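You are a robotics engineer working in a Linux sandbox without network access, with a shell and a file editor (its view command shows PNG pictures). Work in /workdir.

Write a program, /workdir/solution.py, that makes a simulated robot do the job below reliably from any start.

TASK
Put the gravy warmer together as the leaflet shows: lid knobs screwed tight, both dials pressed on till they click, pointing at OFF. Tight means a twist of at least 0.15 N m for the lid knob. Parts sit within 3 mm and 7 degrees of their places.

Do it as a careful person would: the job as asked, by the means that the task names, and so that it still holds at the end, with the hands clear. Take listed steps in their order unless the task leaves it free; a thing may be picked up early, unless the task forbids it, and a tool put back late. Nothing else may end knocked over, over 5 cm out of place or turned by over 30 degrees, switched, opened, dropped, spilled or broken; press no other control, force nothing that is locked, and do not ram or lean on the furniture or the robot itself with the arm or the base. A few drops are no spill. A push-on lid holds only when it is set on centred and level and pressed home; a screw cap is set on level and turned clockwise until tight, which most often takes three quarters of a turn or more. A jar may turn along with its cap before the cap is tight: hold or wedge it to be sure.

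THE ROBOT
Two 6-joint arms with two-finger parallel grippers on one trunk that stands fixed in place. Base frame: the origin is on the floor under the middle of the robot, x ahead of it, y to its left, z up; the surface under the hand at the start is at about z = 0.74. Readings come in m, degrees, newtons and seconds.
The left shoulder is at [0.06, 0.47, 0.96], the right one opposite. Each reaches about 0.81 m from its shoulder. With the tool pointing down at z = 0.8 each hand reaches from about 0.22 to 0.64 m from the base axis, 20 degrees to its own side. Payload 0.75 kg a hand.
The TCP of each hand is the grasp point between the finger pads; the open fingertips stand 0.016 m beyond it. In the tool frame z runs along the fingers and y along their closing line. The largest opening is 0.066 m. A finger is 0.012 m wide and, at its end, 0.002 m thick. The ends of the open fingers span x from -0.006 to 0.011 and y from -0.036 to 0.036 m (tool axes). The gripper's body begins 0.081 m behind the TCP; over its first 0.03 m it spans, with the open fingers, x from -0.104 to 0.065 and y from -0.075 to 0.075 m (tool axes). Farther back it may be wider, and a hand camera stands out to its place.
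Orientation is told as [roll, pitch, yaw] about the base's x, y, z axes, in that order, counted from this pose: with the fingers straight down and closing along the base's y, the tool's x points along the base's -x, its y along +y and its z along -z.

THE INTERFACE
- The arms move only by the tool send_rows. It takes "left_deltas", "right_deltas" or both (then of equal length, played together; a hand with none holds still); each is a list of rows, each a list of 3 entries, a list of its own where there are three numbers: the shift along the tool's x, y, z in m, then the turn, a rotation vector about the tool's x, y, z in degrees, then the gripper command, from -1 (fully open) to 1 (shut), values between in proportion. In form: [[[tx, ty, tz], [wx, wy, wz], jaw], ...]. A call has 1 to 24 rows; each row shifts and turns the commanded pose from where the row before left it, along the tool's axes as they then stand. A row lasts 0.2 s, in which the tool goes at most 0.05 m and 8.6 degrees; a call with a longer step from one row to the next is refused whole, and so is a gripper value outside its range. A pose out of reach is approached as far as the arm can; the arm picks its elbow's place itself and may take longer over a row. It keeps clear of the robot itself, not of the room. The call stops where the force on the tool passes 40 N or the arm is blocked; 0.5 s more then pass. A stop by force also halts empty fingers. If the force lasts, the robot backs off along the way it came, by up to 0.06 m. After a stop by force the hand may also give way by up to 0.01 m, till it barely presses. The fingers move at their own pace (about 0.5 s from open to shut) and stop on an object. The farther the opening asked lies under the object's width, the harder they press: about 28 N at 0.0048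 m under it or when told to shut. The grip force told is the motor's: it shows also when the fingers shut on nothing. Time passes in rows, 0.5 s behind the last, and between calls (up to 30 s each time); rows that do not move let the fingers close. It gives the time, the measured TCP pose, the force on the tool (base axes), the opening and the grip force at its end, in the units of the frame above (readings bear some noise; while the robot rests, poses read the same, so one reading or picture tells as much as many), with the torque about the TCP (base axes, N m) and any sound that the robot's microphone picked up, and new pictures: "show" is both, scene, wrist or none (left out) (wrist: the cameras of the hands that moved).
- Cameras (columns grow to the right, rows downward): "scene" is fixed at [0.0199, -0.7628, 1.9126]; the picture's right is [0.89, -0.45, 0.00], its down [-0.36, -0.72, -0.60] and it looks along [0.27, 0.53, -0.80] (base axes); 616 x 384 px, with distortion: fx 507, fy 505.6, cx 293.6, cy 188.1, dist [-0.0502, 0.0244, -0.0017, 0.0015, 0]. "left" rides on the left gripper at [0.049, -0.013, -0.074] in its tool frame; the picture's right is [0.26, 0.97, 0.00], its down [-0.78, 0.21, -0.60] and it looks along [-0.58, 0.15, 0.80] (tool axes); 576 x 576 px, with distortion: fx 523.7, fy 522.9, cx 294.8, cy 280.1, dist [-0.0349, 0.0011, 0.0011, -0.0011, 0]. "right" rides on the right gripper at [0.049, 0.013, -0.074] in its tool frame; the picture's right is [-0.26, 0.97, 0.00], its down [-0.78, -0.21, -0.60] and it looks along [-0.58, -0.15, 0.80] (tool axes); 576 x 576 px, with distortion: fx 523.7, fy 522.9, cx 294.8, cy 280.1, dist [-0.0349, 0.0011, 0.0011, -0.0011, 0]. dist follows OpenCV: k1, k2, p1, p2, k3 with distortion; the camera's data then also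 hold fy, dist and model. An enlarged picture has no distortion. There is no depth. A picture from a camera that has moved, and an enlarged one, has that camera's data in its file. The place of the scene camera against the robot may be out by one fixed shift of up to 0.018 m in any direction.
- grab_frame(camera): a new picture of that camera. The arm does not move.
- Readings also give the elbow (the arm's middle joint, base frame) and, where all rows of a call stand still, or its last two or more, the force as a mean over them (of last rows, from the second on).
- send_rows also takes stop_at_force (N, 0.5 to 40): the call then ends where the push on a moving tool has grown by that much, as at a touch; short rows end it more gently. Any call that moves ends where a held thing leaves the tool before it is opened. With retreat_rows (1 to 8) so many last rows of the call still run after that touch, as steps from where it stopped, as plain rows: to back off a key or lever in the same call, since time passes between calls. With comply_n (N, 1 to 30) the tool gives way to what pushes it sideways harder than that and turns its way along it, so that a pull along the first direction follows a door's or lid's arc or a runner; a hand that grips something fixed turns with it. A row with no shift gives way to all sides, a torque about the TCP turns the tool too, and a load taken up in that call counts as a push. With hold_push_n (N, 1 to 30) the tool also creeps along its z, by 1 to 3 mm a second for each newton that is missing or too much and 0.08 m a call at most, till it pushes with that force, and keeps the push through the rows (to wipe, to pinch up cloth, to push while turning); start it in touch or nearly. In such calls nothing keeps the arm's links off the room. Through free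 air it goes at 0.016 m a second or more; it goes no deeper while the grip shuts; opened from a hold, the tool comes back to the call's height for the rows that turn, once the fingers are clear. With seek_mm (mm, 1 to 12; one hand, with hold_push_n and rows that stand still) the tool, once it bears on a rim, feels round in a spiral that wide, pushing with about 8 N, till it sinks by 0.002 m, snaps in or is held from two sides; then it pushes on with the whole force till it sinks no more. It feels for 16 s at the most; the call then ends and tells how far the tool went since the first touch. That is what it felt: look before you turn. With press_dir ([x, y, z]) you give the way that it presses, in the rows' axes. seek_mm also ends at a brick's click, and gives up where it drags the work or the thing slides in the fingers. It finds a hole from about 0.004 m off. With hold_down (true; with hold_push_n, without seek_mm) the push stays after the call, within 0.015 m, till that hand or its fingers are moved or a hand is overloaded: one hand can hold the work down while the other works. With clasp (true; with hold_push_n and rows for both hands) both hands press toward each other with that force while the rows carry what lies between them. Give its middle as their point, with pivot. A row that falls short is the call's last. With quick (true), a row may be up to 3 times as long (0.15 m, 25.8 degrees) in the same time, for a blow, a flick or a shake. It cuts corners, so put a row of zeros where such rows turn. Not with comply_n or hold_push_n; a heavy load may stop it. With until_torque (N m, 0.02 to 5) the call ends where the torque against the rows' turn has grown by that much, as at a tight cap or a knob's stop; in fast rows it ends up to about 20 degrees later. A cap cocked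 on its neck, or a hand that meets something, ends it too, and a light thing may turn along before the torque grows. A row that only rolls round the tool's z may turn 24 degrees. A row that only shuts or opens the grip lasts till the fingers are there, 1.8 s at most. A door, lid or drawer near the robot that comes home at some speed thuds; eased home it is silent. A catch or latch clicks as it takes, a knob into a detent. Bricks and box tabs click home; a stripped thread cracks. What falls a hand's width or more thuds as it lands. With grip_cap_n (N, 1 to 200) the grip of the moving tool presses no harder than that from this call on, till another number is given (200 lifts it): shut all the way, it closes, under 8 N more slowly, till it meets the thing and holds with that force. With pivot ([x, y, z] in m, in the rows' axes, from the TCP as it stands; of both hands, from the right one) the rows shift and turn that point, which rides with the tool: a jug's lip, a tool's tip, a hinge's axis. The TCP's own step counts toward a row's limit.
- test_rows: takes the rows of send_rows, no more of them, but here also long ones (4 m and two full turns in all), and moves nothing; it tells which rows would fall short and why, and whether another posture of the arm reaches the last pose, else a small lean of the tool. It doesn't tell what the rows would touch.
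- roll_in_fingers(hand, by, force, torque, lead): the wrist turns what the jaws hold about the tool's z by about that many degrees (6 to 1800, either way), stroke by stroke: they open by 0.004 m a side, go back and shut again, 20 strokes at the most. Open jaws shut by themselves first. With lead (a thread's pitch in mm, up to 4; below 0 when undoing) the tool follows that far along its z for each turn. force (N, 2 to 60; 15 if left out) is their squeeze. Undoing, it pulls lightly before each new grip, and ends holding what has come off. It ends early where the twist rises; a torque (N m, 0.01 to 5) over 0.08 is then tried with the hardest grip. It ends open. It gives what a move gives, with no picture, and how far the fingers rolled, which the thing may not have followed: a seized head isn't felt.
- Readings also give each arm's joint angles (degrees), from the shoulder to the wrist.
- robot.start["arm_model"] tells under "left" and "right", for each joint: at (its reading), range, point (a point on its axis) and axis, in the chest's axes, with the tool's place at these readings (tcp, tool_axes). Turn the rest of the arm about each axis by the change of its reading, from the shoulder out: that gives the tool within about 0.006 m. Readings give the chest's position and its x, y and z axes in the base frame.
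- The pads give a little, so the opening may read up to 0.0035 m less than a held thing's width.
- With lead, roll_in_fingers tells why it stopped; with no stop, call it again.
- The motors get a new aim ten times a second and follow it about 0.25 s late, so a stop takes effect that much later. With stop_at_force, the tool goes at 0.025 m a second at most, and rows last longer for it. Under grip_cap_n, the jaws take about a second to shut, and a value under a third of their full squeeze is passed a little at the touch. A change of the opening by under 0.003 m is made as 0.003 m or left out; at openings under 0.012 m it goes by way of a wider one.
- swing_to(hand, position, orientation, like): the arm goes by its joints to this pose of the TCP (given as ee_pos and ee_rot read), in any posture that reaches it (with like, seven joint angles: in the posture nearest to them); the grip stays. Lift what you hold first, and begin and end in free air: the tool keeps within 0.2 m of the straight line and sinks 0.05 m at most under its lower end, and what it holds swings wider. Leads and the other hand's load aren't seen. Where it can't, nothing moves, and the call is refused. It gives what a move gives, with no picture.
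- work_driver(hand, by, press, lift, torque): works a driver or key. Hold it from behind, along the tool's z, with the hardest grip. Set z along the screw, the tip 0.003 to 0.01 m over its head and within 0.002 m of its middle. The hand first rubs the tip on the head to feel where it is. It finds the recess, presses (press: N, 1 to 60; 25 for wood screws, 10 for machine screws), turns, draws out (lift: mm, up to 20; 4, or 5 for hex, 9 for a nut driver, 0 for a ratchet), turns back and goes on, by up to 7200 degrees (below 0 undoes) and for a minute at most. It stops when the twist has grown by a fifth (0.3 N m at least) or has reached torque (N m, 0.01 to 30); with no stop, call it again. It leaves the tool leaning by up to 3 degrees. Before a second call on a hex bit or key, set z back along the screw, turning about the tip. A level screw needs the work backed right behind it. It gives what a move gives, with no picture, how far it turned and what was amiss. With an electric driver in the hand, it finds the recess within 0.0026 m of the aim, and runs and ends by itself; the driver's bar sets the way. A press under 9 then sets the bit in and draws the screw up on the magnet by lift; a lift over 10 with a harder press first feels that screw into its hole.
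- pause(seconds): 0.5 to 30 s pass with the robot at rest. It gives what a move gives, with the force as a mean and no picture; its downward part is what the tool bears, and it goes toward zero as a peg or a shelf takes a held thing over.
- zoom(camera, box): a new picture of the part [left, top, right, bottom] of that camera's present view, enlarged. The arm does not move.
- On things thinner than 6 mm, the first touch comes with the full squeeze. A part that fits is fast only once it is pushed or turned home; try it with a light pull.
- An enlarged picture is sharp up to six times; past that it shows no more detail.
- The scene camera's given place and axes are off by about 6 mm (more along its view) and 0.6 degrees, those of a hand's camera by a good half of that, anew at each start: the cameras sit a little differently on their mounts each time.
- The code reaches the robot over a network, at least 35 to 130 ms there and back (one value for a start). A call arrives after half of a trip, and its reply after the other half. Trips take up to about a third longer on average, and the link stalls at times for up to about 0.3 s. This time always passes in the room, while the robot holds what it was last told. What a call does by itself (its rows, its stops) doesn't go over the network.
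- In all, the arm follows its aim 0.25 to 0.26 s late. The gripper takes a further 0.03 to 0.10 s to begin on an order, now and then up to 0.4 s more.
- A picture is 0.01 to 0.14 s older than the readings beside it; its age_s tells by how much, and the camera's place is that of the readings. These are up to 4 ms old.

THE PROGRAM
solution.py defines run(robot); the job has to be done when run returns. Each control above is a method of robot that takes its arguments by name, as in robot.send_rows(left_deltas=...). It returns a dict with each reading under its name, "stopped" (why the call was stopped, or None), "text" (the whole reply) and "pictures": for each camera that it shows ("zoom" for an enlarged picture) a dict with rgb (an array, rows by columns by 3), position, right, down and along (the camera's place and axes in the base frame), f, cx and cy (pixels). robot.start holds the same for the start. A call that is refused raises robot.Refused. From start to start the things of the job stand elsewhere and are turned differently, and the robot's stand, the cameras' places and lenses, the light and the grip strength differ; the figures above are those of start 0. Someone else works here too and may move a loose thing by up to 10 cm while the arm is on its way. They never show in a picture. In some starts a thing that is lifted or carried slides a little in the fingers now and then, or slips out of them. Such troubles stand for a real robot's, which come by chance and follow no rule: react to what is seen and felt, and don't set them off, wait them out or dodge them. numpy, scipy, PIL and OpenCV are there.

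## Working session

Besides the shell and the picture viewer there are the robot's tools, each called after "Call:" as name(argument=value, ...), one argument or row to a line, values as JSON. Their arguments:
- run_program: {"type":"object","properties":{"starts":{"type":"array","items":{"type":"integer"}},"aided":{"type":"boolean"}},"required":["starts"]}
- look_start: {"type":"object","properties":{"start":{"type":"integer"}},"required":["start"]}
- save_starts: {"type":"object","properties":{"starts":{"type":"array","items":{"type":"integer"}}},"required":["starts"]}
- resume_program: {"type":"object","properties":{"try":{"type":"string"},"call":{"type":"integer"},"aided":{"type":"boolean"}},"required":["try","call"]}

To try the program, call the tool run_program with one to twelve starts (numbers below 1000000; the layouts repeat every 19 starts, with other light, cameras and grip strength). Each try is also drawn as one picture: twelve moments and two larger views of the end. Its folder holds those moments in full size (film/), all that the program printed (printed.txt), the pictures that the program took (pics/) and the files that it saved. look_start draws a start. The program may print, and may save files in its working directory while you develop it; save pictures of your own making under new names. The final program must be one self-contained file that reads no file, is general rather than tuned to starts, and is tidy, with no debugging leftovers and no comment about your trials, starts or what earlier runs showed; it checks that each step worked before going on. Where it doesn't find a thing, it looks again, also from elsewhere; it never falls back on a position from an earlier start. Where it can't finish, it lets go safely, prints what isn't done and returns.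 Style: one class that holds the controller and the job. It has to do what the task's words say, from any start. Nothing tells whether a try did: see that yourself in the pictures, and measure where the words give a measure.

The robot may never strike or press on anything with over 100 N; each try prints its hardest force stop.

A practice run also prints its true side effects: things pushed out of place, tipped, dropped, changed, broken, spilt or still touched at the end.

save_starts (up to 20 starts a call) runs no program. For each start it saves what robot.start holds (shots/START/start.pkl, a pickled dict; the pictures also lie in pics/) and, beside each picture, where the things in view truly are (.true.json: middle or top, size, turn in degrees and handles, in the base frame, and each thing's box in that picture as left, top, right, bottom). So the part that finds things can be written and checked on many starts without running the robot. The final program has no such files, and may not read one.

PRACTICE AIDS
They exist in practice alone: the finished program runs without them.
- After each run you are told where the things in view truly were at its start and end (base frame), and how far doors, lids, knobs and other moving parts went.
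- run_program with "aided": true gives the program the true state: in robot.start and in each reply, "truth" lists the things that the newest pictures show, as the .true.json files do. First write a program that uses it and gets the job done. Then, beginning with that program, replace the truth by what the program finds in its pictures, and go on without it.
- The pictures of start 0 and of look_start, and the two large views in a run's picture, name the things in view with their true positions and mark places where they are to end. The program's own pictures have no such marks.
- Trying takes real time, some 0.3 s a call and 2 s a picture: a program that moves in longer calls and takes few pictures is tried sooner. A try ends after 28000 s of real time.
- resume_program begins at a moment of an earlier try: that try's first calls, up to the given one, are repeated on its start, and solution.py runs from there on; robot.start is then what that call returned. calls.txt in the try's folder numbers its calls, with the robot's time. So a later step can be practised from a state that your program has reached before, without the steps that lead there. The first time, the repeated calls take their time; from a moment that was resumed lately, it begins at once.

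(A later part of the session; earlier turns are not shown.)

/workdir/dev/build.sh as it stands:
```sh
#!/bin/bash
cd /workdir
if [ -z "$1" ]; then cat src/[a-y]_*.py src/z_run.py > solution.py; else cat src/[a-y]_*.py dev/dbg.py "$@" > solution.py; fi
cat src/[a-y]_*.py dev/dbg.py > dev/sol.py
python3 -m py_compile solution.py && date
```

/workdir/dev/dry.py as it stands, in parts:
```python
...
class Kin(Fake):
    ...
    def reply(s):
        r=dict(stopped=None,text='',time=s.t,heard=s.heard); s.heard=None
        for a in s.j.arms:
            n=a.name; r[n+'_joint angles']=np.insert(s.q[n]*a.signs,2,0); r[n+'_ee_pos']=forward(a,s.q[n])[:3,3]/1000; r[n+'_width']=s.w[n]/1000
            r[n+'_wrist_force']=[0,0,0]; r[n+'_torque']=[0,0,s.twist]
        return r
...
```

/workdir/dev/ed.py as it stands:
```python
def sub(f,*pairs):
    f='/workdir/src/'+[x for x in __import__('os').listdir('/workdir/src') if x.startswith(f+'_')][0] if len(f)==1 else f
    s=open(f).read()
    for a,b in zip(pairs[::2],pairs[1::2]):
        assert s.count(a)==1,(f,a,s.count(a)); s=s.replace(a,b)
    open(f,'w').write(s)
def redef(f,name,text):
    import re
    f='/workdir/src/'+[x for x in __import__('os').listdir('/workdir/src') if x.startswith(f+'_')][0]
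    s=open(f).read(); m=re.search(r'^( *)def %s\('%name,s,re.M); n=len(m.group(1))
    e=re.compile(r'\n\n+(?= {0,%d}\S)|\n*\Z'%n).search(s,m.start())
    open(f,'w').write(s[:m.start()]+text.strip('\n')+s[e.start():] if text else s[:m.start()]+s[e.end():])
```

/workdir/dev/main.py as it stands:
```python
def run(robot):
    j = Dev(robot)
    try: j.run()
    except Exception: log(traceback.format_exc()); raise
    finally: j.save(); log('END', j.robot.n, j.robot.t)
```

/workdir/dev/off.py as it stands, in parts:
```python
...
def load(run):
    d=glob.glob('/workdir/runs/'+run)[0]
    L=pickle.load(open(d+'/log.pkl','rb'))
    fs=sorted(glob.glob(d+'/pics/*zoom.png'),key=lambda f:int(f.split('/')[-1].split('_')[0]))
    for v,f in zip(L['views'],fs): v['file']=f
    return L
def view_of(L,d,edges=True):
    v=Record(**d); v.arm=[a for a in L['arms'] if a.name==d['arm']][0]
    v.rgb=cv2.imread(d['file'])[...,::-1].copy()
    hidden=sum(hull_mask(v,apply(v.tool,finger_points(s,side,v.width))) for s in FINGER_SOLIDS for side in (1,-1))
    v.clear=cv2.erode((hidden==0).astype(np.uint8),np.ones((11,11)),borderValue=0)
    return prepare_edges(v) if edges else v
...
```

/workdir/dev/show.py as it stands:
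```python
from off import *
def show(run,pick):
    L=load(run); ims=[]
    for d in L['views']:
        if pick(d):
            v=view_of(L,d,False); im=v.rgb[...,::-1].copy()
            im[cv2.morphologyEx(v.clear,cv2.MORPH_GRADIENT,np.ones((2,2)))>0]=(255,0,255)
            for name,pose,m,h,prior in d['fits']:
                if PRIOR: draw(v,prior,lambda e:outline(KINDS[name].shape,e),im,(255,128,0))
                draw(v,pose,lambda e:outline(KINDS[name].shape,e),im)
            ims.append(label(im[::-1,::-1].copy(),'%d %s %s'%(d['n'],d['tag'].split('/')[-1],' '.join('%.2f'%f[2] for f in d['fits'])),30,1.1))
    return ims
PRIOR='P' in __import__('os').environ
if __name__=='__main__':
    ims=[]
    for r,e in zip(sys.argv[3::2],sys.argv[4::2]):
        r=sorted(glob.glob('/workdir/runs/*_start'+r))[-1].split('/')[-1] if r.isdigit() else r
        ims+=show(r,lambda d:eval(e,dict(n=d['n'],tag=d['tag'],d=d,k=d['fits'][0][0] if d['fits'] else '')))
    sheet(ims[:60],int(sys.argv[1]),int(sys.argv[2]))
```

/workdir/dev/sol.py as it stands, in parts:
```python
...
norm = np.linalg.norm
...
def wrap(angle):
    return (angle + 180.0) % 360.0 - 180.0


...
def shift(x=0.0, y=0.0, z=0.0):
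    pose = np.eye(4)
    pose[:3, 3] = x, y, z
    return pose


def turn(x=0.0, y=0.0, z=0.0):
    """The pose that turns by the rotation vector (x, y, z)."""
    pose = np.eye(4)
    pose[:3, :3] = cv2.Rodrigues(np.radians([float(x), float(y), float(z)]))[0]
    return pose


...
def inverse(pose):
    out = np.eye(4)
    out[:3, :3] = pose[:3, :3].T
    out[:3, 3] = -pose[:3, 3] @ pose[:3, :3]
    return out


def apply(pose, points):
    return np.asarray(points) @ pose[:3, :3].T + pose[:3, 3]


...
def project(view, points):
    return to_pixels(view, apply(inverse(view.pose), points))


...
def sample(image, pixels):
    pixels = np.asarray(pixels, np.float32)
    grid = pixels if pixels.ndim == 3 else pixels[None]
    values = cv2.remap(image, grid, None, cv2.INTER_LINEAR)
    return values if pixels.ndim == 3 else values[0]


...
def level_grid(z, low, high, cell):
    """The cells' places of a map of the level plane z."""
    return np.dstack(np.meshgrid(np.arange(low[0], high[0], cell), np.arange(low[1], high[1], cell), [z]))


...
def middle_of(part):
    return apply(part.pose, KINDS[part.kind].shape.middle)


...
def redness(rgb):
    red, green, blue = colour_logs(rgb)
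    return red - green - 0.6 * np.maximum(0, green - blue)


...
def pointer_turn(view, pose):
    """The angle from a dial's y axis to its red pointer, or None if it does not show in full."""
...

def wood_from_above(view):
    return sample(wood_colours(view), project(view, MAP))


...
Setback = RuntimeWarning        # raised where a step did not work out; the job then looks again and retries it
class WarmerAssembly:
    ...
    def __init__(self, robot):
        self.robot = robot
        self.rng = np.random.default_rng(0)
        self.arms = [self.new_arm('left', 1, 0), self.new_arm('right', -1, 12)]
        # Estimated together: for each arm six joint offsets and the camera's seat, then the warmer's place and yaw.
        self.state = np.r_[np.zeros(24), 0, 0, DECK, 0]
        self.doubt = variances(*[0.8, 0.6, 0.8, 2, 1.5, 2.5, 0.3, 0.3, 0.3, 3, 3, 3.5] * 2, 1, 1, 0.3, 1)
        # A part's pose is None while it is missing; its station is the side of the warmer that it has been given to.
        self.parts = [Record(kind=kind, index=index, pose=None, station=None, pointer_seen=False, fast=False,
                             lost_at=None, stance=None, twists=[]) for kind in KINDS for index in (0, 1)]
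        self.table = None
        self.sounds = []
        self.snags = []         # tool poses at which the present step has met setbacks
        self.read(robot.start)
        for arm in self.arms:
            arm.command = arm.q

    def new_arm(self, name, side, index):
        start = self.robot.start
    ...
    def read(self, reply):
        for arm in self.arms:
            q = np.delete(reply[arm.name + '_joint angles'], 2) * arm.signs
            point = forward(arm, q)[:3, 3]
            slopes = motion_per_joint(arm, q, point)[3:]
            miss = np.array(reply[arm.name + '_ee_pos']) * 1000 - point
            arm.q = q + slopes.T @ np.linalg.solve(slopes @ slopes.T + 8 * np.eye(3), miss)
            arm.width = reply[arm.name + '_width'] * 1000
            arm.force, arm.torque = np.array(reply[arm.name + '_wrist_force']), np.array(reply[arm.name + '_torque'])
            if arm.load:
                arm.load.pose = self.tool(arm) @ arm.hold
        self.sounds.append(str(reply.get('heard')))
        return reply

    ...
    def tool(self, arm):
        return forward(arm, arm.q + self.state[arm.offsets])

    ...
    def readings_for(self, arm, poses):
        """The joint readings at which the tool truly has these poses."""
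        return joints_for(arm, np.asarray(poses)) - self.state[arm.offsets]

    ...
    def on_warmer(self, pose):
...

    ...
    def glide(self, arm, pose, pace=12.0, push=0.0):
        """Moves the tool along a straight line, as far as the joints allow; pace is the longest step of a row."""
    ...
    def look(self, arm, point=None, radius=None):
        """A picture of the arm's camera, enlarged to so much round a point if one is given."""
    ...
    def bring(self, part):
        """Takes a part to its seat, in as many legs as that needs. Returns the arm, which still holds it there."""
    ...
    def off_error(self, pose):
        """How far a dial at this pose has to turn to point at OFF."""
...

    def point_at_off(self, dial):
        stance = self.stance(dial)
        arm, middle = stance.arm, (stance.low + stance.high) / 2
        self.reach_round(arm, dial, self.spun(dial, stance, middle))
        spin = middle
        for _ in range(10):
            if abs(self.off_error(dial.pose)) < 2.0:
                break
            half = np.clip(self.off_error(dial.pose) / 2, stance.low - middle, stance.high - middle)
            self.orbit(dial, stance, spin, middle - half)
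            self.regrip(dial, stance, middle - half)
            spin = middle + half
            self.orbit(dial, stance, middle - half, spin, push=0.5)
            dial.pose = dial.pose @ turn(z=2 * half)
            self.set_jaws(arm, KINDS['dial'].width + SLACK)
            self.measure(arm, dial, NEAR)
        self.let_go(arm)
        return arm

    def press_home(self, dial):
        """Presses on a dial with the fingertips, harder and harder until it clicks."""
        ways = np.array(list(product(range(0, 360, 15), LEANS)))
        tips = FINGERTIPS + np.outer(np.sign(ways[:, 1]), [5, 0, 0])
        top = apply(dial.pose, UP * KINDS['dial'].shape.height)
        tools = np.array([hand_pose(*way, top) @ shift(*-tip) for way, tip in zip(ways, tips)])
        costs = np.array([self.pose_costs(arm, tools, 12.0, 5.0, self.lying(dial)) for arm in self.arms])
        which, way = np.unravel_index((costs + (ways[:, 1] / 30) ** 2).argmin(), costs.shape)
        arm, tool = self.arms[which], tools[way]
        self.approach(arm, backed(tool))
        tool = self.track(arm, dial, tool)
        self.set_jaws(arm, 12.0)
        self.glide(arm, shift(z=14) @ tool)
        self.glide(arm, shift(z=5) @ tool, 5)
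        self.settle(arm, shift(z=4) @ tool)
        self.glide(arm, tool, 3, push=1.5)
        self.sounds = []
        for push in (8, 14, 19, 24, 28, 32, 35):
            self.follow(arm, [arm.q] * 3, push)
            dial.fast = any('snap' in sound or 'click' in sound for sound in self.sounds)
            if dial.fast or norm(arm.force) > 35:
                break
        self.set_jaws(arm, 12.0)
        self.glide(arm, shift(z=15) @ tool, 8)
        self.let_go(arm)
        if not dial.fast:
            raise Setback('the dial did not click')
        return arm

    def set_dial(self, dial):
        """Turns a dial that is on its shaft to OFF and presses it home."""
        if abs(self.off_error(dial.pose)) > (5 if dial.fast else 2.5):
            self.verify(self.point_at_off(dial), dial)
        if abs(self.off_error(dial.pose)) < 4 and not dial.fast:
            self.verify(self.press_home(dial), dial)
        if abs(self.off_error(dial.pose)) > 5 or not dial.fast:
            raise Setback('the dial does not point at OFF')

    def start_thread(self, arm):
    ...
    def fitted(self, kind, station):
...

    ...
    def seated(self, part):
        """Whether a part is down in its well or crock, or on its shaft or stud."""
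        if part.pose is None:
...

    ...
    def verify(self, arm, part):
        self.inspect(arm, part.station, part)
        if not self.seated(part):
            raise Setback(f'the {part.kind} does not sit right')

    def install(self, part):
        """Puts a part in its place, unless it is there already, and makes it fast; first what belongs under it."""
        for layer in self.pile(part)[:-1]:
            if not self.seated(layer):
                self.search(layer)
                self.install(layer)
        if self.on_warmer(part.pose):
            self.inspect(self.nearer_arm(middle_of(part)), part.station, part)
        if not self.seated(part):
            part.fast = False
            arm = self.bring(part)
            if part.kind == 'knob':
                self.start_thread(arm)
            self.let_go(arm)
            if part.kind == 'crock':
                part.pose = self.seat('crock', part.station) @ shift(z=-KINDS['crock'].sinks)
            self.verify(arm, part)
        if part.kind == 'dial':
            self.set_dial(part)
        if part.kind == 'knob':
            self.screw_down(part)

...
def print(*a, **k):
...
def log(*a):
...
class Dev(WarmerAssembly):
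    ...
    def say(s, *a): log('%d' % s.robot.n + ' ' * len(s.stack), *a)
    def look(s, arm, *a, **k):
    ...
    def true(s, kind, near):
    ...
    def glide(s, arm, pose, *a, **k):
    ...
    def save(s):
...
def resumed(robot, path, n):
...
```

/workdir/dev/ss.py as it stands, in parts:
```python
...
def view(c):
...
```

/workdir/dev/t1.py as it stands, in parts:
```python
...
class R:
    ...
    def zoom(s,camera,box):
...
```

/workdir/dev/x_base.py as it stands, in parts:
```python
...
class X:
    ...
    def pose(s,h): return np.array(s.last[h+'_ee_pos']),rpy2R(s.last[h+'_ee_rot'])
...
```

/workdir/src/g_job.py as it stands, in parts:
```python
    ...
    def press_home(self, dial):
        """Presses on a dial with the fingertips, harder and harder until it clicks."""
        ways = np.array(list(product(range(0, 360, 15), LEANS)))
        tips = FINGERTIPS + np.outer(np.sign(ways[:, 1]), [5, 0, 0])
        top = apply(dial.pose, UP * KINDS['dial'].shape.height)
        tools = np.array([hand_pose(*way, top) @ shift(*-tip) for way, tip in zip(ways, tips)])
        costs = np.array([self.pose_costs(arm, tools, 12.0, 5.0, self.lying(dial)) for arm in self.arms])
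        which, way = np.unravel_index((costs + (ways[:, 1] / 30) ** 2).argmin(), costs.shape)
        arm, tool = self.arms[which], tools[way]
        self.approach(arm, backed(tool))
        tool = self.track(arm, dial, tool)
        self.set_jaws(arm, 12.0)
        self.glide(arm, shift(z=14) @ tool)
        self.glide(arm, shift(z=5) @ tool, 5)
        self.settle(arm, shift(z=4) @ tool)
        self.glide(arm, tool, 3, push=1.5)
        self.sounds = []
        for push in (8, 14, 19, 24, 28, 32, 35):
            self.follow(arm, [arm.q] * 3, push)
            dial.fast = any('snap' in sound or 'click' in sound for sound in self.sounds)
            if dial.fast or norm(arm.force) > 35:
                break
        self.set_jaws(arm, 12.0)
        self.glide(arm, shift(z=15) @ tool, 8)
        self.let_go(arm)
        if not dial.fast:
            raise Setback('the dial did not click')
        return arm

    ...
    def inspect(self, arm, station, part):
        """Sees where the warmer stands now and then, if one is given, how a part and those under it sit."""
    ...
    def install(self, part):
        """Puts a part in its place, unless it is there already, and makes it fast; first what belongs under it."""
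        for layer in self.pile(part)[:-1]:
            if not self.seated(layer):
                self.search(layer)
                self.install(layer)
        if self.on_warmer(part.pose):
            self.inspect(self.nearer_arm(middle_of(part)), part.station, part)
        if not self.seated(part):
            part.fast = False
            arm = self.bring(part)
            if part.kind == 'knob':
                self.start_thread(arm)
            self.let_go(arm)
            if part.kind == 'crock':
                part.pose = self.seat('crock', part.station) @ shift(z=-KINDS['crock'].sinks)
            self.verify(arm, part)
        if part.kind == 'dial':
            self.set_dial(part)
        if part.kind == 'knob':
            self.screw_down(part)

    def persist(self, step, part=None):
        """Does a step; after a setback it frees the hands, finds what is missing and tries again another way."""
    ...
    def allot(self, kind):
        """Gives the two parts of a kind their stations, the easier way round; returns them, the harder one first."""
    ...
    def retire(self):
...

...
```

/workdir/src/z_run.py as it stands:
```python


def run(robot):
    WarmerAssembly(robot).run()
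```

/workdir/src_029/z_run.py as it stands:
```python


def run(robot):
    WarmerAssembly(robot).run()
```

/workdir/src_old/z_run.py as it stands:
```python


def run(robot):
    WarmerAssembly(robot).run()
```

Call:
resume_program(
  try="031_start809996",
  call=299,
  aided=true,
)

```text
start 809996: the program crashed; ended at 474 s after 50 calls; force stops 0; side effects: none; picture: runs/032_start809996/film.png
truly, at the start (base frame, m): gravy warmer middle [0.463, 0.108, 0.786], turned -13.0 degrees; red crock middle [0.555, 0.387, 0.79], turned -90.0 degrees; crock lid middle [0.398, 0.425, 0.772], turned 95.0 degrees; knob collar middle [0.555, 0.503, 0.757], turned -90.0 degrees; cream crock middle [0.62, -0.202, 0.786], turned 170.0 degrees; crock lid middle [0.354, -0.141, 0.772], turned -48.0 degrees; knob collar middle [0.617, -0.311, 0.745], turned -49.0 degrees; lid knob middle [0.504, 0.529, 0.765], turned -35.0 degrees; heat dial middle [0.393, 0.548, 0.755], turned 82.0 degrees; lid knob middle [0.419, -0.259, 0.765], turned -151.0 degrees; heat dial middle [0.307, -0.256, 0.761], turned -112.0 degrees; right crock board middle [0.445, -0.175, 0.746], turned -92.0 degrees; left crock board middle [0.48, 0.425, 0.746], turned -90.0 degrees
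truly, at the end (base frame, m): gravy warmer middle [0.496, 0.145, 0.786], turned -17.0 degrees; red crock middle [0.555, 0.387, 0.79], turned -90.0 degrees; crock lid middle [0.398, 0.425, 0.772], turned 95.0 degrees; knob collar middle [0.555, 0.503, 0.757], turned -90.0 degrees; cream crock middle [0.62, -0.202, 0.786], turned 170.0 degrees; crock lid middle [0.354, -0.141, 0.772], turned -48.0 degrees; knob collar middle [0.617, -0.311, 0.745], turned -49.0 degrees; lid knob middle [0.504, 0.529, 0.765], turned -35.0 degrees; heat dial middle [0.404, 0.101, 0.831], turned -23.0 degrees; lid knob middle [0.419, -0.259, 0.765], turned -151.0 degrees; left crock board middle [0.48, 0.425, 0.746], turned -90.0 degrees; blue napkin middle [0.496, -0.49, 0.759], its own corners [[0.532, -0.385, 0.741], [0.586, -0.497, 0.741], [0.407, -0.571, 0.742], [0.48, -0.5, 0.784]], 24% lying open; warmer leaflet middle [0.784, 0.138, 0.873], turned -90.0 degrees; right crock board middle [0.445, -0.175, 0.746], turned -92.0 degrees
 name)(s, *a, **k)
                ~~~~~~~~~~~~~~~~~~~~~~~~~~~~~^^^^^^^^^^^^
  File "solution.py", line 1386, in place
    self.settle(arm, above(entry + 4.5), arm.hold[:3, 3], (0.7, 2.5))
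    ~~~~~~~~~~~^^^^^^^^^^^^^^^^^^^^^^^^^^^^^^^^^^^^^^^^^^^^^^^^^^^^^^
  File "solution.py", line 1817, in settle
    n = s.robot.n; b = apply(s.tool(arm), point) - apply(pose, point); r = super().settle(arm, pose, point, *a, **k)
                                                                           ~~~~~~~~~~~~~~^^^^^^^^^^^^^^^^^^^^^^^^^^^
  File "solution.py", line 878, in settle
    raise Setback(f'the {arm.name} hand does not get to its place')
RuntimeWarning: the left hand does not get to its place

During handling of the above exception, another exception occurred:

Traceback (most recent call last):
  File "solution.py", line 1873, in run
    print('setback', e); j.recover()
                         ~~~~~~~~~^^
  File "solution.py", line 1854, in f
    try: return getattr(WarmerAssembly, name)(s, *a, **k)
                ~~~~~~~~~~~~~~~~~~~~~~~~~~~~~^^^^^^^^^^^^
  File "solution.py", line 1452, in recover
    self.put_down(arm, stops[np.argmin(costs)])
    ~~~~~~~~~~~~~^^^^^^^^^^^^^^^^^^^^^^^^^^^^^^
  File "solution.py", line 1854, in f
    try: return getattr(WarmerAssembly, name)(s, *a, **k)
                ~~~~~~~~~~~~~~~~~~~~~~~~~~~~~^^^^^^^^^^^^
  File "solution.py", line 1395, in put_down
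    self.approach(arm, shift(z=35) @ goal @ inverse(arm.hold))
    ~~~~~~~~~~~~~^^^^^^^^^^^^^^^^^^^^^^^^^^^^^^^^^^^^^^^^^^^^^
  File "solution.py", line 925, in approach
    self.travel(arm, pose)
    ~~~~~~~~~~~^^^^^^^^^^^
  File "solution.py", line 920, in travel
    self.fly(arm, pose)
    ~~~~~~~~^^^^^^^^^^^
  File "solution.py", line 914, in fly
    self.follow(arm, leg)
    ~~~~~~~~~~~^^^^^^^^^^
  File "solution.py", line 1823, in follow
    super().follow(arm, path, push)
    ~~~~~~~~~~~~~~^^^^^^^^^^^^^^^^^
  File "solution.py", line 841, in follow
    self.send(arm, commands)
    ~~~~~~~~~^^^^^^^^^^^^^^^
  File "solution.py", line 830, in send
    raise Setback(f'the {arm.name} arm was stopped: {trouble}')
RuntimeWarning: the left arm was stopped: stopped in row 7 (left hand): the held thing left the tool; the commanded pose is now the measured one
```

```bash
cd /workdir && dev/lg 809996 299 400 150; python3 - <<'E'
import sys; sys.path.insert(0,'dev')
from off import *
L=pickle.load(open('runs/032_start809996/log.pkl','rb'))
for e in L['log']:
    if e['call']=='send_rows' and e['n']>316 and e['n']<336: print(e['n'],np.round(np.array(e['left_ee_pos'])*1000,1),e['left_wrist_force'],e['left_width'],e.get('heard'))
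E
```

```text
299  > inspect left dial0 t=0
302   learn True 0.99/160 [-0.1 -0.2 0. -0.]
303   m dial 0.90/195  d [-0.4 -0.1 -0.2] tilt 0.3 w [-75. -71.3 -0.2] off 5.4 True T [-0.7 4. 0.3] 0 -19.0
303  route dial 0 cost 0.6 left lean 25 direct 0.6s
303  > inspect left t=420
306   learn True 0.89/306 [-0.4 0.2 -0. 0.1]
306  > examine left dial0 t=427
309   m dial 0.81/194  d [0.2 0.7 0.2] tilt 0.3 w [-74.9 -70.5 -0.] off 5.4 True T [-0.7 3.3 0.2] 0 -19.0
309  > pick left dial0 t=430
315   m dial 0.85/197  d [-0.1 -0.1 0.5] tilt 0.3 w [-75. -70.6 0.5] off 5.4 True T [-0.6 3.4 -0.3] 0 -19.0
317   m dial 0.89/179  d [0.2 0.3 0.1] tilt 0.4 w [-74.8 -70.3 0.5] off 5.2 True T [-0.8 3.2 -0.4] 0 -19.0
317   settle 0 [-0.4 -0.1 0.8] [-0.4 -0.1 0.8]
319   closed 30.1
321   m dial 0.88/145  d [-0.2 0.1 -0.4] tilt 0.4 w [-81.1 -63.9 0.5] off 5.8 False T [-0.2 3.4 -0.4] 0 -21.0
321  > place left t=444
326   sync [-1.1 1.1 -1.1]
327   m dial 0.90/146  d [-0. 0.1 -2.3] tilt 2.0 w [-81.1 -62.5 8.] off -0.4 False T [-0.7 3.7 0.2] 2 -21.0
328   glide [-2. 7.3 -16.6] F [-9. 14. -11.] e86
329   base [-0. 0. -0.] 0.50/74
330   glide [0.1 2.7 -4.4] F [2. -1. -11.] e86
331   m dial 0.89/158  d [-0.3 -0.2 -1.6] tilt 2.8 w [-76. -69. 11.] off -1.0 False T [-0.2 3.2 0.1] 3 -19.0
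!! setback the left hand does not get to its place
343  > recover t=465
346   > put_down left t=469
   #348 STOPPED stopped in row 7 (left hand): the held thing left the tool; the commanded pose is now the measured one
318 [372.   58.8 845.2] [-2.5, 1.6, -2.1] 0.0497 None
319 [372.5  59.  845.3] [4.8, -5.3, 0.9] 0.0301 None
320 [368.9  66.4 846.1] [5.4, -4.0, -20.7] 0.0297 None
322 [366.2  76.3 851.4] [9.6, -6.3, -28.3] 0.0297 None
323 [371.5  67.9 857.8] [-1.8, 4.4, -15.5] 0.0287 None
324 [371.7  66.4 857.4] [9.3, -7.7, -11.2] 0.0287 None
328 [373.   64.2 859.9] [-8.7, 13.7, -11.3] 0.028 None
330 [374.8  59.8 860.9] [2.1, -1.2, -11.2] 0.028 None
332 [370.8  61.3 854.1] [-10.4, 11.2, -10.1] 0.028 None
333 [371.1  59.3 853.1] [6.9, -9.4, -11.6] 0.028 None
334 [371.2  61.  855.9] [-3.7, 6.1, -15.8] 0.028 None
335 [372.1  58.6 855.7] [9.2, -12.4, -12.3] 0.028 None
```

```bash
cd /workdir && cat > dev/ypull.py <<'E'
class T(Dev):
    def peek(s, arm):
        d = s.fitted('dial', 0)
        v = s.look(arm, middle_of(d), 30)
        t = s.true('dial', middle_of(d))
        s.say('PEEK', pointer_turn(v, d.pose), t and (t['yaw'], t['tilt'], t['centre']))
    def follow(s, arm, path, push=0.0):
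        super().follow(arm, path, push)
        if s.stack[-1] == 'press_home' and arm.width < 25: s.peek(arm)
def run(robot):
    j = resumed(robot, '/workdir/runs/031_start809996/log.pkl', 230); j.__class__ = T
    try:
        j.install(j.fitted('dial', 0))
    except Setback as e: print(e)
    finally: j.save()
E
dev/build.sh dev/ypull.py
```

```text
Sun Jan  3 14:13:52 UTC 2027
```

Call:
resume_program(
  try="031_start809996",
  call=230,
  aided=true,
)

```text
start 809996: the program ran to its end; ended at 459 s after 114 calls; force stops 0; side effects: none; picture: runs/033_start809996/film.png
truly, at the start (base frame, m): gravy warmer middle [0.463, 0.108, 0.786], turned -13.0 degrees; red crock middle [0.555, 0.387, 0.79], turned -90.0 degrees; crock lid middle [0.398, 0.425, 0.772], turned 95.0 degrees; knob collar middle [0.555, 0.503, 0.757], turned -90.0 degrees; cream crock middle [0.62, -0.202, 0.786], turned 170.0 degrees; crock lid middle [0.354, -0.141, 0.772], turned -48.0 degrees; knob collar middle [0.617, -0.311, 0.745], turned -49.0 degrees; lid knob middle [0.504, 0.529, 0.765], turned -35.0 degrees; heat dial middle [0.393, 0.548, 0.755], turned 82.0 degrees; lid knob middle [0.419, -0.259, 0.765], turned -151.0 degrees; heat dial middle [0.307, -0.256, 0.761], turned -112.0 degrees; right crock board middle [0.445, -0.175, 0.746], turned -92.0 degrees; left crock board middle [0.48, 0.425, 0.746], turned -90.0 degrees
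truly, at the end (base frame, m): gravy warmer middle [0.463, 0.107, 0.786], turned -13.0 degrees; red crock middle [0.555, 0.387, 0.79], turned -90.0 degrees; crock lid middle [0.398, 0.425, 0.772], turned 95.0 degrees; knob collar middle [0.555, 0.503, 0.757], turned -90.0 degrees; cream crock middle [0.62, -0.202, 0.786], turned 170.0 degrees; crock lid middle [0.354, -0.141, 0.772], turned -48.0 degrees; knob collar middle [0.617, -0.311, 0.745], turned -49.0 degrees; lid knob middle [0.504, 0.529, 0.765], turned -35.0 degrees; heat dial middle [0.374, 0.056, 0.831], turned -14.0 degrees; heat dial middle [0.52, 0.022, 0.831], turned -14.0 degrees; blue napkin middle [0.496, -0.49, 0.759], its own corners [[0.532, -0.385, 0.741], [0.586, -0.497, 0.741], [0.407, -0.571, 0.742], [0.48, -0.5, 0.784]], 24% lying open; right crock board middle [0.445, -0.175, 0.746], turned -92.0 degrees; left crock board middle [0.48, 0.425, 0.746], turned -90.0 degrees
```

```bash
cd /workdir && dev/lg 809996 258 400 130; python3 dev/show.py 4 380 809996 "tag.endswith('press_home')"
```

```text
258    m dial 0.88/143  d [-0. 0. 0.] tilt 0.2 w [-74.7 -68.6 16.7] off -0.1 False T [-0.8 3.2 -0.6] 0 -13.0
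259    settle 1 [0.5 1.5 0.7] [-0.5 0. 0.5]
260    glide [-0.9 0.2 0.1] F [2. -2. 8.] e92
262    m dial 0.89/152  d [0.2 -0.1 0.2] tilt 8.4 w [-74.4 -70.7 2.8] off 0.0 False T [-0.6 3.5 0.4] 9 -11.0
263    glide [0.3 0.5 0.] F [-1. 1. -8.] e90
264    m dial 0.86/154  d [0. -0. 0.] tilt 8.4 w [-74.2 -70. 39.5] off 0.0 False T [-0.9 4. 0.7] 9 -11.0
265    glide [-0.5 1. -0.1] F [-8. 10. -0.] e82
266    base [0.3 0.6 0.2] 0.98/99
267    glide [-0.7 1.6 -1.7] F [2. -1. 4.] e82
268    m dial 0.94/154  d [-0. 0. 0.] tilt 0.1 w [-75.9 -69. 15.6] off 0.2 False T [-0.5 3.3 0.6] 0 -12.0
269    settle 1 [-0.7 1.6 -0.2] [-0.5 -0.3 -0.4]
270    glide [-0.6 0.5 -0.5] F [-0. 0. 8.] e83
271    m dial 0.92/145  d [0.3 -0.3 0.3] tilt 6.9 w [-74.2 -70.7 2.1] off -0.4 False T [-1. 3.6 0.1] 7 -8.0
272    glide [0.5 -0. 0.9] F [1. -1. -7.] e81
273    m dial 0.84/147  d [-0. 0. -0.] tilt 5.8 w [-73.9 -70.5 40.1] off -0.5 False T [-1.5 3.6 1.] 6 -8.0
274    glide [0. 1.1 -0.8] F [-9. 11. -2.] e74
275    base [0.4 0.5 0.3] 0.99/102
276    glide [0.2 1.9 -1.7] F [1. -1. 4.] e75
277    m dial 0.88/147  d [0. 0. -0.] tilt 0.3 w [-73.5 -68.1 15.5] off -0.1 False T [-1.1 4. 0.6] 0 -9.0
278    settle 1 [0.2 2. -0.2] [-0. 0.5 -0.8]
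279    glide [-1.3 0.2 -1.3] F [4. -5. 9.] e76
280    m dial 0.84/146  d [0. -0. 0.2] tilt 0.5 w [-74.5 -70.3 1.2] off -0.2 False T [-1.5 2.8 -0.] 1 -8.0
285   > inspect left dial0 t=398
288    learn True 0.96/224 [0. -0. -0. -0.]
289    m dial 0.89/195  d [0.3 -1. -0.8] tilt 0.2 w [-74.6 -71.3 0.9] off -6.0 True T [-0.3 3.8 1.2] 0 -7.0
289   > point_at_off dial0 t=401
289    stance left lean 20 240.0 370.0
295    m dial 0.83/194  d [0. 0.3 0.4] tilt 0.4 w [-74.6 -70.9 1.4] off -6.2 True T [-0.3 3.5 0.8] 0 -7.0
297    m dial 0.84/184  d [0.1 0.2 0.3] tilt 0.3 w [-74.6 -70.7 1.6] off -6.5 True T [-0.4 3.3 0.5] 0 -7.0
297    settle 0 [0.5 0.1 -0.7] [0.5 0.1 -0.7]
299    m dial 0.78/184  d [0.1 0.1 -0.1] tilt 0.3 w [-74.6 -70.6 1.5] off -6.2 True T [-0.5 3.1 0.6] 0 -7.0
299    settle 0 [-0.9 -0. 0.2] [-0.9 -0. 0.2]
301    closed 28.7
302    orbit 308..301 push 0 twist 0.01 [-0.1 -0. 0.6] dr [0 0] F [-7. 8. 1.] e92
305    m dial 0.89/185  d [-0.4 0.3 0.] tilt 0.3 w [-75. -70.3 1.5] off -0.0 True T [-1.1 3.8 0.6] 0 -14.0
310   > inspect left dial0 t=426
313    learn True 0.97/222 [0.2 0.1 0. 0.1]
314    m dial 0.89/195  d [-0.1 -0.4 -0.5] tilt 0.3 w [-75. -70.7 1.] off -0.0 True T [-1.3 4.2 1.1] 0 -14.0
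314   > press_home dial0 t=429
318    m dial 0.84/173  d [0.1 0. 0.5] tilt 0.4 w [-74.9 -70.7 1.5] off 0.3 True T [-1.4 4.1 0.7] 0 -14.0
322    PEEK 1.75 (-14.0, 0, [0.374, 0.057, 0.833])
322    glide [-1.6 0.2 -1.] F [2. -2. 4.] e78
324    PEEK 1.75 (-14.0, 0, [0.374, 0.057, 0.833])
324    glide [-0.6 -0. -0.9] F [1. -2. 4.] e78
324    settle 0 [-0.6 -0. 0.1] [-0.6 -0. 0.1]
325    push 1.5 [-72.1 -73.5 19.5] F [0.2 0. 6.4]
326    PEEK -0.75 (-14.0, 0, [0.375, 0.056, 0.833])
326    glide [-0.4 1. -0.3] F [0. 0. 6.] e79
327    push 8 [-72.2 -73.2 19.1] F [5.7 -6.3 14.3]
328    PEEK 1.125 (-14.0, 1, [0.375, 0.056, 0.832])
   #329 HEARD snap
329    push 14 [-72.7 -72.6 18.1] F [2.3 -2.5 18.1]
330    PEEK 7.0 (-14.0, 2, [0.374, 0.057, 0.831])
334    PEEK 6.25 (-14.0, 0, [0.374, 0.056, 0.831])
334    glide [-0.3 -0.6 1.3] F [-1. 1. -6.] e77
338    PEEK 5.0 (-14.0, 0, [0.374, 0.056, 0.831])
338    glide [-0.3 -1.1 1.4] F [-1. 1. -7.] e74
340   > inspect left dial0 t=455
343    learn True 0.96/227 [0.1 -0.2 0. -0.1]
344    m dial 0.89/195  d [0.2 -0.4 -1.5] tilt 0.3 w [-74.6 -71. -0.1] off 0.0 True T [-1.6 3.6 0.2] 0 -14.0
```

View /workdir/v/a.png

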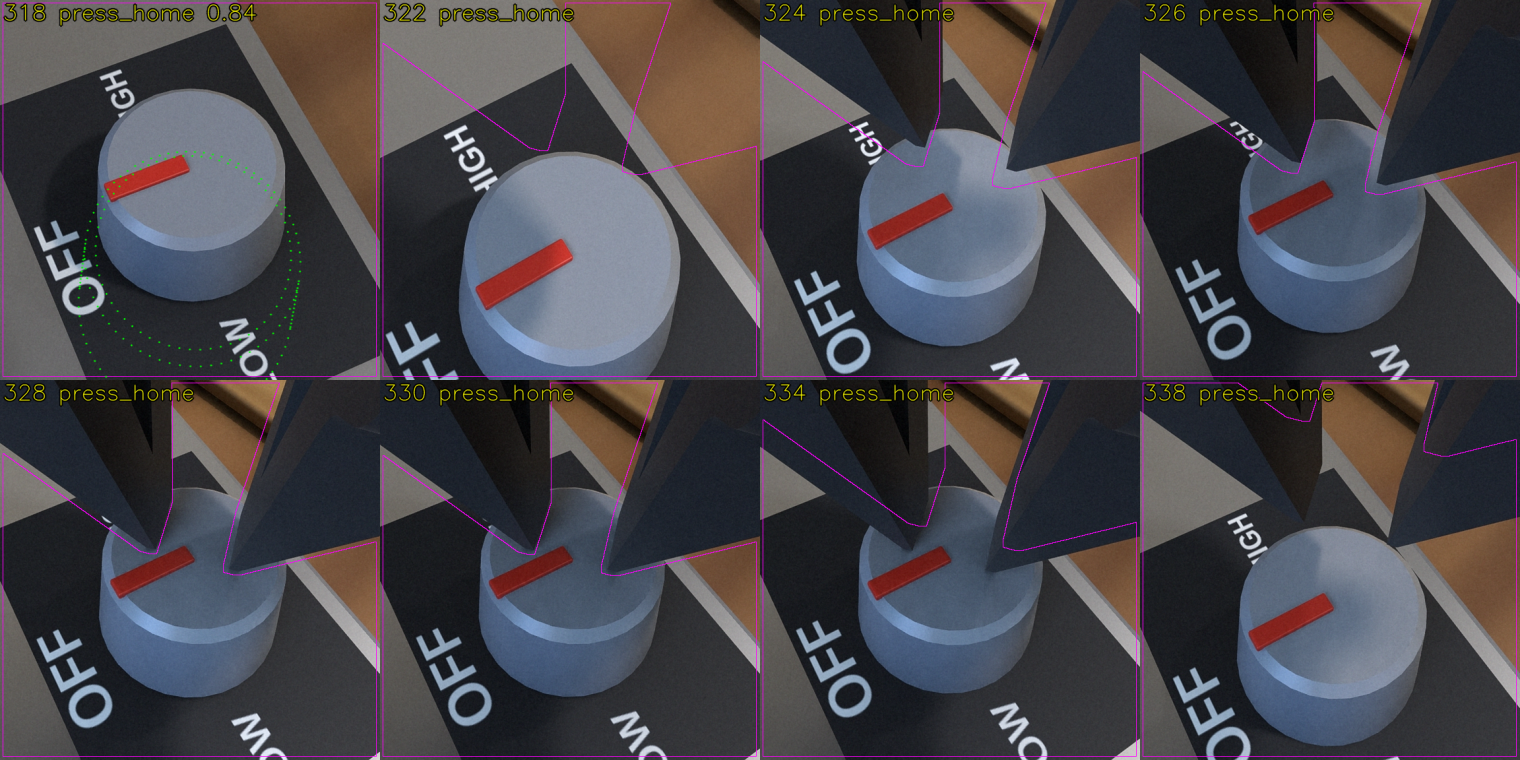

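```bash
cd /workdir && cat > solution.py <<'E'
def run(robot):
    r = robot.zoom(camera='left', box=[170, 120, 420, 370])
    print([t for t in r['truth'] if 'dial' in t['name']])
E
```

```text
(no output)
```

Call:
resume_program(
  try="031_start809996",
  call=279,
  aided=true,
)

```text
start 809996: the program ran to its end; ended at 393 s after 1 calls; force stops 0; side effects: warm dial red is still touched; picture: runs/034_start809996/film.png
truly, at the start (base frame, m): gravy warmer middle [0.463, 0.108, 0.786], turned -13.0 degrees; red crock middle [0.555, 0.387, 0.79], turned -90.0 degrees; crock lid middle [0.398, 0.425, 0.772], turned 95.0 degrees; knob collar middle [0.555, 0.503, 0.757], turned -90.0 degrees; cream crock middle [0.62, -0.202, 0.786], turned 170.0 degrees; crock lid middle [0.354, -0.141, 0.772], turned -48.0 degrees; knob collar middle [0.617, -0.311, 0.745], turned -49.0 degrees; lid knob middle [0.504, 0.529, 0.765], turned -35.0 degrees; heat dial middle [0.393, 0.548, 0.755], turned 82.0 degrees; lid knob middle [0.419, -0.259, 0.765], turned -151.0 degrees; heat dial middle [0.307, -0.256, 0.761], turned -112.0 degrees; right crock board middle [0.445, -0.175, 0.746], turned -92.0 degrees; left crock board middle [0.48, 0.425, 0.746], turned -90.0 degrees
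truly, at the end (base frame, m): gravy warmer middle [0.463, 0.107, 0.786], turned -13.0 degrees; red crock middle [0.555, 0.387, 0.79], turned -90.0 degrees; crock lid middle [0.398, 0.425, 0.772], turned 95.0 degrees; knob collar middle [0.555, 0.503, 0.757], turned -90.0 degrees; cream crock middle [0.62, -0.202, 0.786], turned 170.0 degrees; crock lid middle [0.354, -0.141, 0.772], turned -48.0 degrees; knob collar middle [0.617, -0.311, 0.745], turned -49.0 degrees; lid knob middle [0.504, 0.529, 0.765], turned -35.0 degrees; heat dial middle [0.375, 0.056, 0.833], turned -17.0 degrees; lid knob middle [0.419, -0.259, 0.765], turned -151.0 degrees; heat dial middle [0.52, 0.022, 0.831], turned -14.0 degrees; right crock board middle [0.445, -0.175, 0.746], turned -92.0 degrees; blue napkin middle [0.496, -0.49, 0.759], its own corners [[0.532, -0.385, 0.741], [0.586, -0.497, 0.741], [0.407, -0.571, 0.742], [0.48, -0.5, 0.784]], 24% lying open; left crock board middle [0.48, 0.425, 0.746], turned -90.0 degrees; warmer leaflet middle [0.784, 0.138, 0.873], turned -90.0 degrees
[{'name': 'heat dial', 'centre': [0.375, 0.056, 0.833], 'size': [0.03, 0.029, 0.018], 'yaw': -17.0, 'tilt': 0, 'foot_top_z': [0.824, 0.841]}, {'name': 'heat dial', 'centre': [0.52, 0.022, 0.831], 'size': [0.03, 0.029, 0.018], 'yaw': -14.0, 'tilt': 0, 'foot_top_z': [0.823, 0.84]}]
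```

Call:
resume_program(
  try="031_start809996",
  call=280,
  aided=true,
)

```text
start 809996: the program ran to its end; ended at 394 s after 1 calls; force stops 0; side effects: warm dial red is still touched; picture: runs/035_start809996/film.png
truly, at the start (base frame, m): gravy warmer middle [0.463, 0.108, 0.786], turned -13.0 degrees; red crock middle [0.555, 0.387, 0.79], turned -90.0 degrees; crock lid middle [0.398, 0.425, 0.772], turned 95.0 degrees; knob collar middle [0.555, 0.503, 0.757], turned -90.0 degrees; cream crock middle [0.62, -0.202, 0.786], turned 170.0 degrees; crock lid middle [0.354, -0.141, 0.772], turned -48.0 degrees; knob collar middle [0.617, -0.311, 0.745], turned -49.0 degrees; lid knob middle [0.504, 0.529, 0.765], turned -35.0 degrees; heat dial middle [0.393, 0.548, 0.755], turned 82.0 degrees; lid knob middle [0.419, -0.259, 0.765], turned -151.0 degrees; heat dial middle [0.307, -0.256, 0.761], turned -112.0 degrees; right crock board middle [0.445, -0.175, 0.746], turned -92.0 degrees; left crock board middle [0.48, 0.425, 0.746], turned -90.0 degrees
truly, at the end (base frame, m): gravy warmer middle [0.463, 0.107, 0.786], turned -13.0 degrees; red crock middle [0.555, 0.387, 0.79], turned -90.0 degrees; crock lid middle [0.398, 0.425, 0.772], turned 95.0 degrees; knob collar middle [0.555, 0.503, 0.757], turned -90.0 degrees; cream crock middle [0.62, -0.202, 0.786], turned 170.0 degrees; crock lid middle [0.354, -0.141, 0.772], turned -48.0 degrees; knob collar middle [0.617, -0.311, 0.745], turned -49.0 degrees; lid knob middle [0.504, 0.529, 0.765], turned -35.0 degrees; heat dial middle [0.374, 0.057, 0.832], turned -19.0 degrees; lid knob middle [0.419, -0.259, 0.765], turned -151.0 degrees; heat dial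 middle [0.52, 0.022, 0.831], turned -14.0 degrees; right crock board middle [0.445, -0.175, 0.746], turned -92.0 degrees; blue napkin middle [0.496, -0.49, 0.759], its own corners [[0.532, -0.385, 0.741], [0.586, -0.497, 0.741], [0.407, -0.571, 0.742], [0.48, -0.5, 0.784]], 24% lying open; left crock board middle [0.48, 0.425, 0.746], turned -90.0 degrees; warmer leaflet middle [0.784, 0.138, 0.873], turned -90.0 degrees
[{'name': 'heat dial', 'centre': [0.374, 0.057, 0.832], 'size': [0.03, 0.029, 0.018], 'yaw': -19.0, 'tilt': 0, 'foot_top_z': [0.823, 0.841]}, {'name': 'heat dial', 'centre': [0.52, 0.022, 0.831], 'size': [0.03, 0.029, 0.018], 'yaw': -14.0, 'tilt': 0, 'foot_top_z': [0.823, 0.84]}]
```

```bash
cd /workdir && python3 - <<'E'
import sys; sys.path.insert(0,'dev')
from ed import *
sub('c','''def wood_from_above(view):''','''def pointer_skew(view, pose):
    """The small angle from a dial's y axis to the edges of its pointer, of which the fingers may hide much."""
    places = level_grid(17.85, (-7, -4), (7, 11), 0.1)
    pixels = project(view, apply(pose, places))
    along, across = np.gradient(cv2.GaussianBlur(redness(sample(view.rgb, pixels)), (0, 0), 3))
    slopes = (across + 1j * along)[ndimage.binary_erosion(sample(view.clear, pixels), iterations=6)]
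    slopes = slopes[abs(slopes) > 0.02]
    return np.degrees(np.angle((slopes ** 4 / abs(slopes) ** 2).sum())) / 4 if len(slopes) > 300 else 0.0


def wood_from_above(view):''')
sub('g',
'''        self.sounds = []
        for push in (8, 14, 19, 24, 28, 32, 35):
            self.follow(arm, [arm.q] * 3, push)
            dial.fast = any('snap' in sound or 'click' in sound for sound in self.sounds)
            if dial.fast or norm(arm.force) > 35:
                break
''','''        for push in (4, 8, 14, 19, 24, 28, 32, 35):
            skew = pointer_skew(self.look(arm, top, 20), dial.pose) - self.off_error(dial.pose)
            if abs(skew) > 3.5 + 0.4 * len(self.snags):
                break
            self.follow(arm, [arm.q] * 3, push)
            if self.clicked() or norm(arm.force) > 35:
                break
        dial.fast = self.clicked()
''',
'''        self.glide(arm, tool, 3, push=1.5)
''','''        self.sounds = []
        self.glide(arm, tool, 3, push=1.5)
''',
'''    def press_home(self, dial):
        """Presses on a dial with the fingertips, harder and harder until it clicks."""''',
'''    def clicked(self):
        return any('snap' in sound or 'click' in sound for sound in self.sounds)

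    def press_home(self, dial):
        """Presses on a dial with the fingertips, harder and harder until it clicks, as long as it stays at OFF."""''')
redef('g','set_dial','''
    def set_dial(self, dial):
        """Turns a dial that is on its shaft to OFF and presses it home, after which it no longer turns."""
        if abs(self.off_error(dial.pose)) > 2.0:
            self.verify(self.point_at_off(dial), dial)
        if abs(self.off_error(dial.pose)) > 3.0:
            raise Setback('the dial does not point at OFF')
        self.verify(self.press_home(dial), dial)
''')
sub('g',"""        if part.kind == 'dial':
            self.set_dial(part)""","""        if part.kind == 'dial' and not part.fast:
            self.set_dial(part)""",
"""        if not self.seated(part):
            part.fast = False
            arm = self.bring(part)""","""        if not (self.seated(part) or part.fast):
            arm = self.bring(part)""",
"if abs(self.off_error(dial.pose)) < 2.0:","if abs(self.off_error(dial.pose)) < 1.7:")
E
dev/build.sh dev/main.py; cat > /tmp/t.py <<'E'
import sys; sys.path.insert(0,'/workdir/dev')
from off import *
L=load('033_start809996'); V=L['views']
for d,nx in zip(V,V[1:]):
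    if d['tag'].endswith('press_home'):
        d=dict(d,file=nx['file']); v=view_of(L,d,False); p=[p for p in d['parts'] if p['kind']=='dial' and p['station']==0][0]['pose']
        print(d['n'],np.round([pointer_skew(v,p@turn(z=a)) for a in (0,5,-5)],1))
E
python3 /tmp/t.py; grep -l "HEARD snap" runs/0[123]*/log.txt | while read f; do awk -v f=$f '/ > /{t=$3} /HEARD snap/{if(t!="press_home")print f,t,$0}' $f; done | head
```

```text
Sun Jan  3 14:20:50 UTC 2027
318 [-0.5 -5.6  4.5]
322 [-0.3 -5.3  4.8]
324 [-0.3 -5.4  4.7]
326 [-0.2 -5.2  4.8]
328 [ 0.2 -4.9  5.2]
330 [ 0.7 -4.4  5.7]
334 [-0.1 -5.1  5. ]
338 [-0.2 -5.3  4.8]
```

```bash
cd /workdir && python3 - <<'E'
import sys; sys.path.insert(0,'dev')
from ed import *
sub('d',"        self.sounds = []\n","        self.dial = None        # the dial that is being fitted\n",
"        self.sounds.append(str(reply.get('heard')))\n","        if self.dial and any(sound in str(reply.get('heard')) for sound in ('snap', 'click')):\n            self.dial.fast = True\n")
redef('g','clicked','')
sub('g',"        self.sounds = []\n","","        dial.fast = self.clicked()\n","",
"""            skew = pointer_skew(self.look(arm, top, 20), dial.pose) - self.off_error(dial.pose)
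            if abs(skew) > 3.5 + 0.4 * len(self.snags):
                break
            self.follow(arm, [arm.q] * 3, push)
            if self.clicked() or norm(arm.force) > 35:
                break
""","""            skew = pointer_skew(self.look(arm, top, 20), dial.pose) - self.off_error(dial.pose)
            if dial.fast or norm(arm.force) > 35 or abs(skew) > min(5.5, 3.5 + 0.4 * len(self.snags)):
                break
            self.follow(arm, [arm.q] * 3, push)
""",
"""        if not dial.fast:
            raise Setback('the dial did not click')
""","",
"if abs(self.off_error(dial.pose)) < 1.7:","if dial.fast or abs(self.off_error(dial.pose)) < 1.7:",
"""        if part.kind == 'dial' and not part.fast:
""","""        if part.kind == 'dial':
""",
"""        if self.on_warmer(part.pose):
            self.inspect(self.nearer""","""        self.dial = part if part.kind == 'dial' else None
        if self.on_warmer(part.pose):
            self.inspect(self.nearer""")
redef('g','set_dial','''
    def set_dial(self, dial):
        """Turns a dial that is on its shaft to OFF and presses it home; once it has clicked it no longer turns."""
        if not dial.fast and abs(self.off_error(dial.pose)) > 2.0:
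            self.verify(self.point_at_off(dial), dial)
        if not dial.fast and abs(self.off_error(dial.pose)) < 3.0:
            self.verify(self.press_home(dial), dial)
        if not dial.fast:
            raise Setback('the dial has not clicked home at OFF')
''')
E
sed -n 36,100p src/g_job.py
cat > dev/ydial.py <<'E'
_skew = pointer_skew
J = [None]
def pointer_skew(view, pose):
    r = _skew(view, pose); j = J[0]
    t = j.true('dial', pose[:3, 3]); w = [x for x in j.robot.truth or [] if x['name'] == 'gravy warmer']
    j.say('SKEW %.1f raw %.1f' % (r - j.off_error(pose), r), 'true', t and w and wrap(t['yaw'] - w[0]['yaw']))
    return r
class T(Dev):
    done = False
    def follow(s, arm, path, push=0.0):
        if push == 4 and s.stack[-1] == 'press_home' and not s.done:
            s.done = True; p = shift(*s.dial.pose[:3, 3]); s.say('FORCED TURN')
            path = s.readings_for(arm, [p @ turn(z=a) @ inverse(p) @ s.tool(arm) for a in (0, 0, 2, 4, 6)])
        super().follow(arm, path, push)
def run(robot):
    j = J[0] = T(robot)
    try:
        j.persist(j.survey)
        for part in j.allot('dial'): j.persist(j.install, part)
        j.retire()
    finally: j.save(); log('END', j.robot.n, j.robot.t)
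E
dev/build.sh dev/ydial.py
```

```text
    def off_error(self, pose):
        """How far a dial at this pose has to turn to point at OFF."""
        return wrap(self.state[27] - heading(pose[:3, 0]))

    def point_at_off(self, dial):
        stance = self.stance(dial)
        arm, middle = stance.arm, (stance.low + stance.high) / 2
        self.reach_round(arm, dial, self.spun(dial, stance, middle))
        spin = middle
        for _ in range(10):
            if dial.fast or abs(self.off_error(dial.pose)) < 1.7:
                break
            half = np.clip(self.off_error(dial.pose) / 2, stance.low - middle, stance.high - middle)
            self.orbit(dial, stance, spin, middle - half)
            self.regrip(dial, stance, middle - half)
            spin = middle + half
            self.orbit(dial, stance, middle - half, spin, push=0.5)
            dial.pose = dial.pose @ turn(z=2 * half)
            self.set_jaws(arm, KINDS['dial'].width + SLACK)
            self.measure(arm, dial, NEAR)
        self.let_go(arm)
        return arm

    def press_home(self, dial):
        """Presses on a dial with the fingertips, harder and harder until it clicks, as long as it stays at OFF."""
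        ways = np.array(list(product(range(0, 360, 15), LEANS)))
        tips = FINGERTIPS + np.outer(np.sign(ways[:, 1]), [5, 0, 0])
        top = apply(dial.pose, UP * KINDS['dial'].shape.height)
        tools = np.array([hand_pose(*way, top) @ shift(*-tip) for way, tip in zip(ways, tips)])
        costs = np.array([self.pose_costs(arm, tools, 12.0, 5.0, self.lying(dial)) for arm in self.arms])
        which, way = np.unravel_index((costs + (ways[:, 1] / 30) ** 2).argmin(), costs.shape)
        arm, tool = self.arms[which], tools[way]
        self.approach(arm, backed(tool))
        tool = self.track(arm, dial, tool)
        self.set_jaws(arm, 12.0)
        self.glide(arm, shift(z=14) @ tool)
        self.glide(arm, shift(z=5) @ tool, 5)
        self.settle(arm, shift(z=4) @ tool)
        self.glide(arm, tool, 3, push=1.5)
        for push in (4, 8, 14, 19, 24, 28, 32, 35):
            skew = pointer_skew(self.look(arm, top, 20), dial.pose) - self.off_error(dial.pose)
            if dial.fast or norm(arm.force) > 35 or abs(skew) > min(5.5, 3.5 + 0.4 * len(self.snags)):
                break
            self.follow(arm, [arm.q] * 3, push)
        self.set_jaws(arm, 12.0)
        self.glide(arm, shift(z=15) @ tool, 8)
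        self.let_go(arm)
        return arm

    def set_dial(self, dial):
        """Turns a dial that is on its shaft to OFF and presses it home; once it has clicked it no longer turns."""
        if not dial.fast and abs(self.off_error(dial.pose)) > 2.0:
            self.verify(self.point_at_off(dial), dial)
        if not dial.fast and abs(self.off_error(dial.pose)) < 3.0:
            self.verify(self.press_home(dial), dial)
        if not dial.fast:
            raise Setback('the dial has not clicked home at OFF')

    def start_thread(self, arm):
        """Turns the knob that has just been set on its stud as far as the present grip allows."""
        knob, arm.load = arm.load, None
        axis = Record(pose=shift(*knob.pose[:3, 3]))
        stance = Record(arm=arm, hold=inverse(self.tool(arm)) @ axis.pose)
        costs = self.grasps(arm, knob, axis.pose, stance.hold[None], lifted=False)[1][0]
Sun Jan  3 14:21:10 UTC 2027
```

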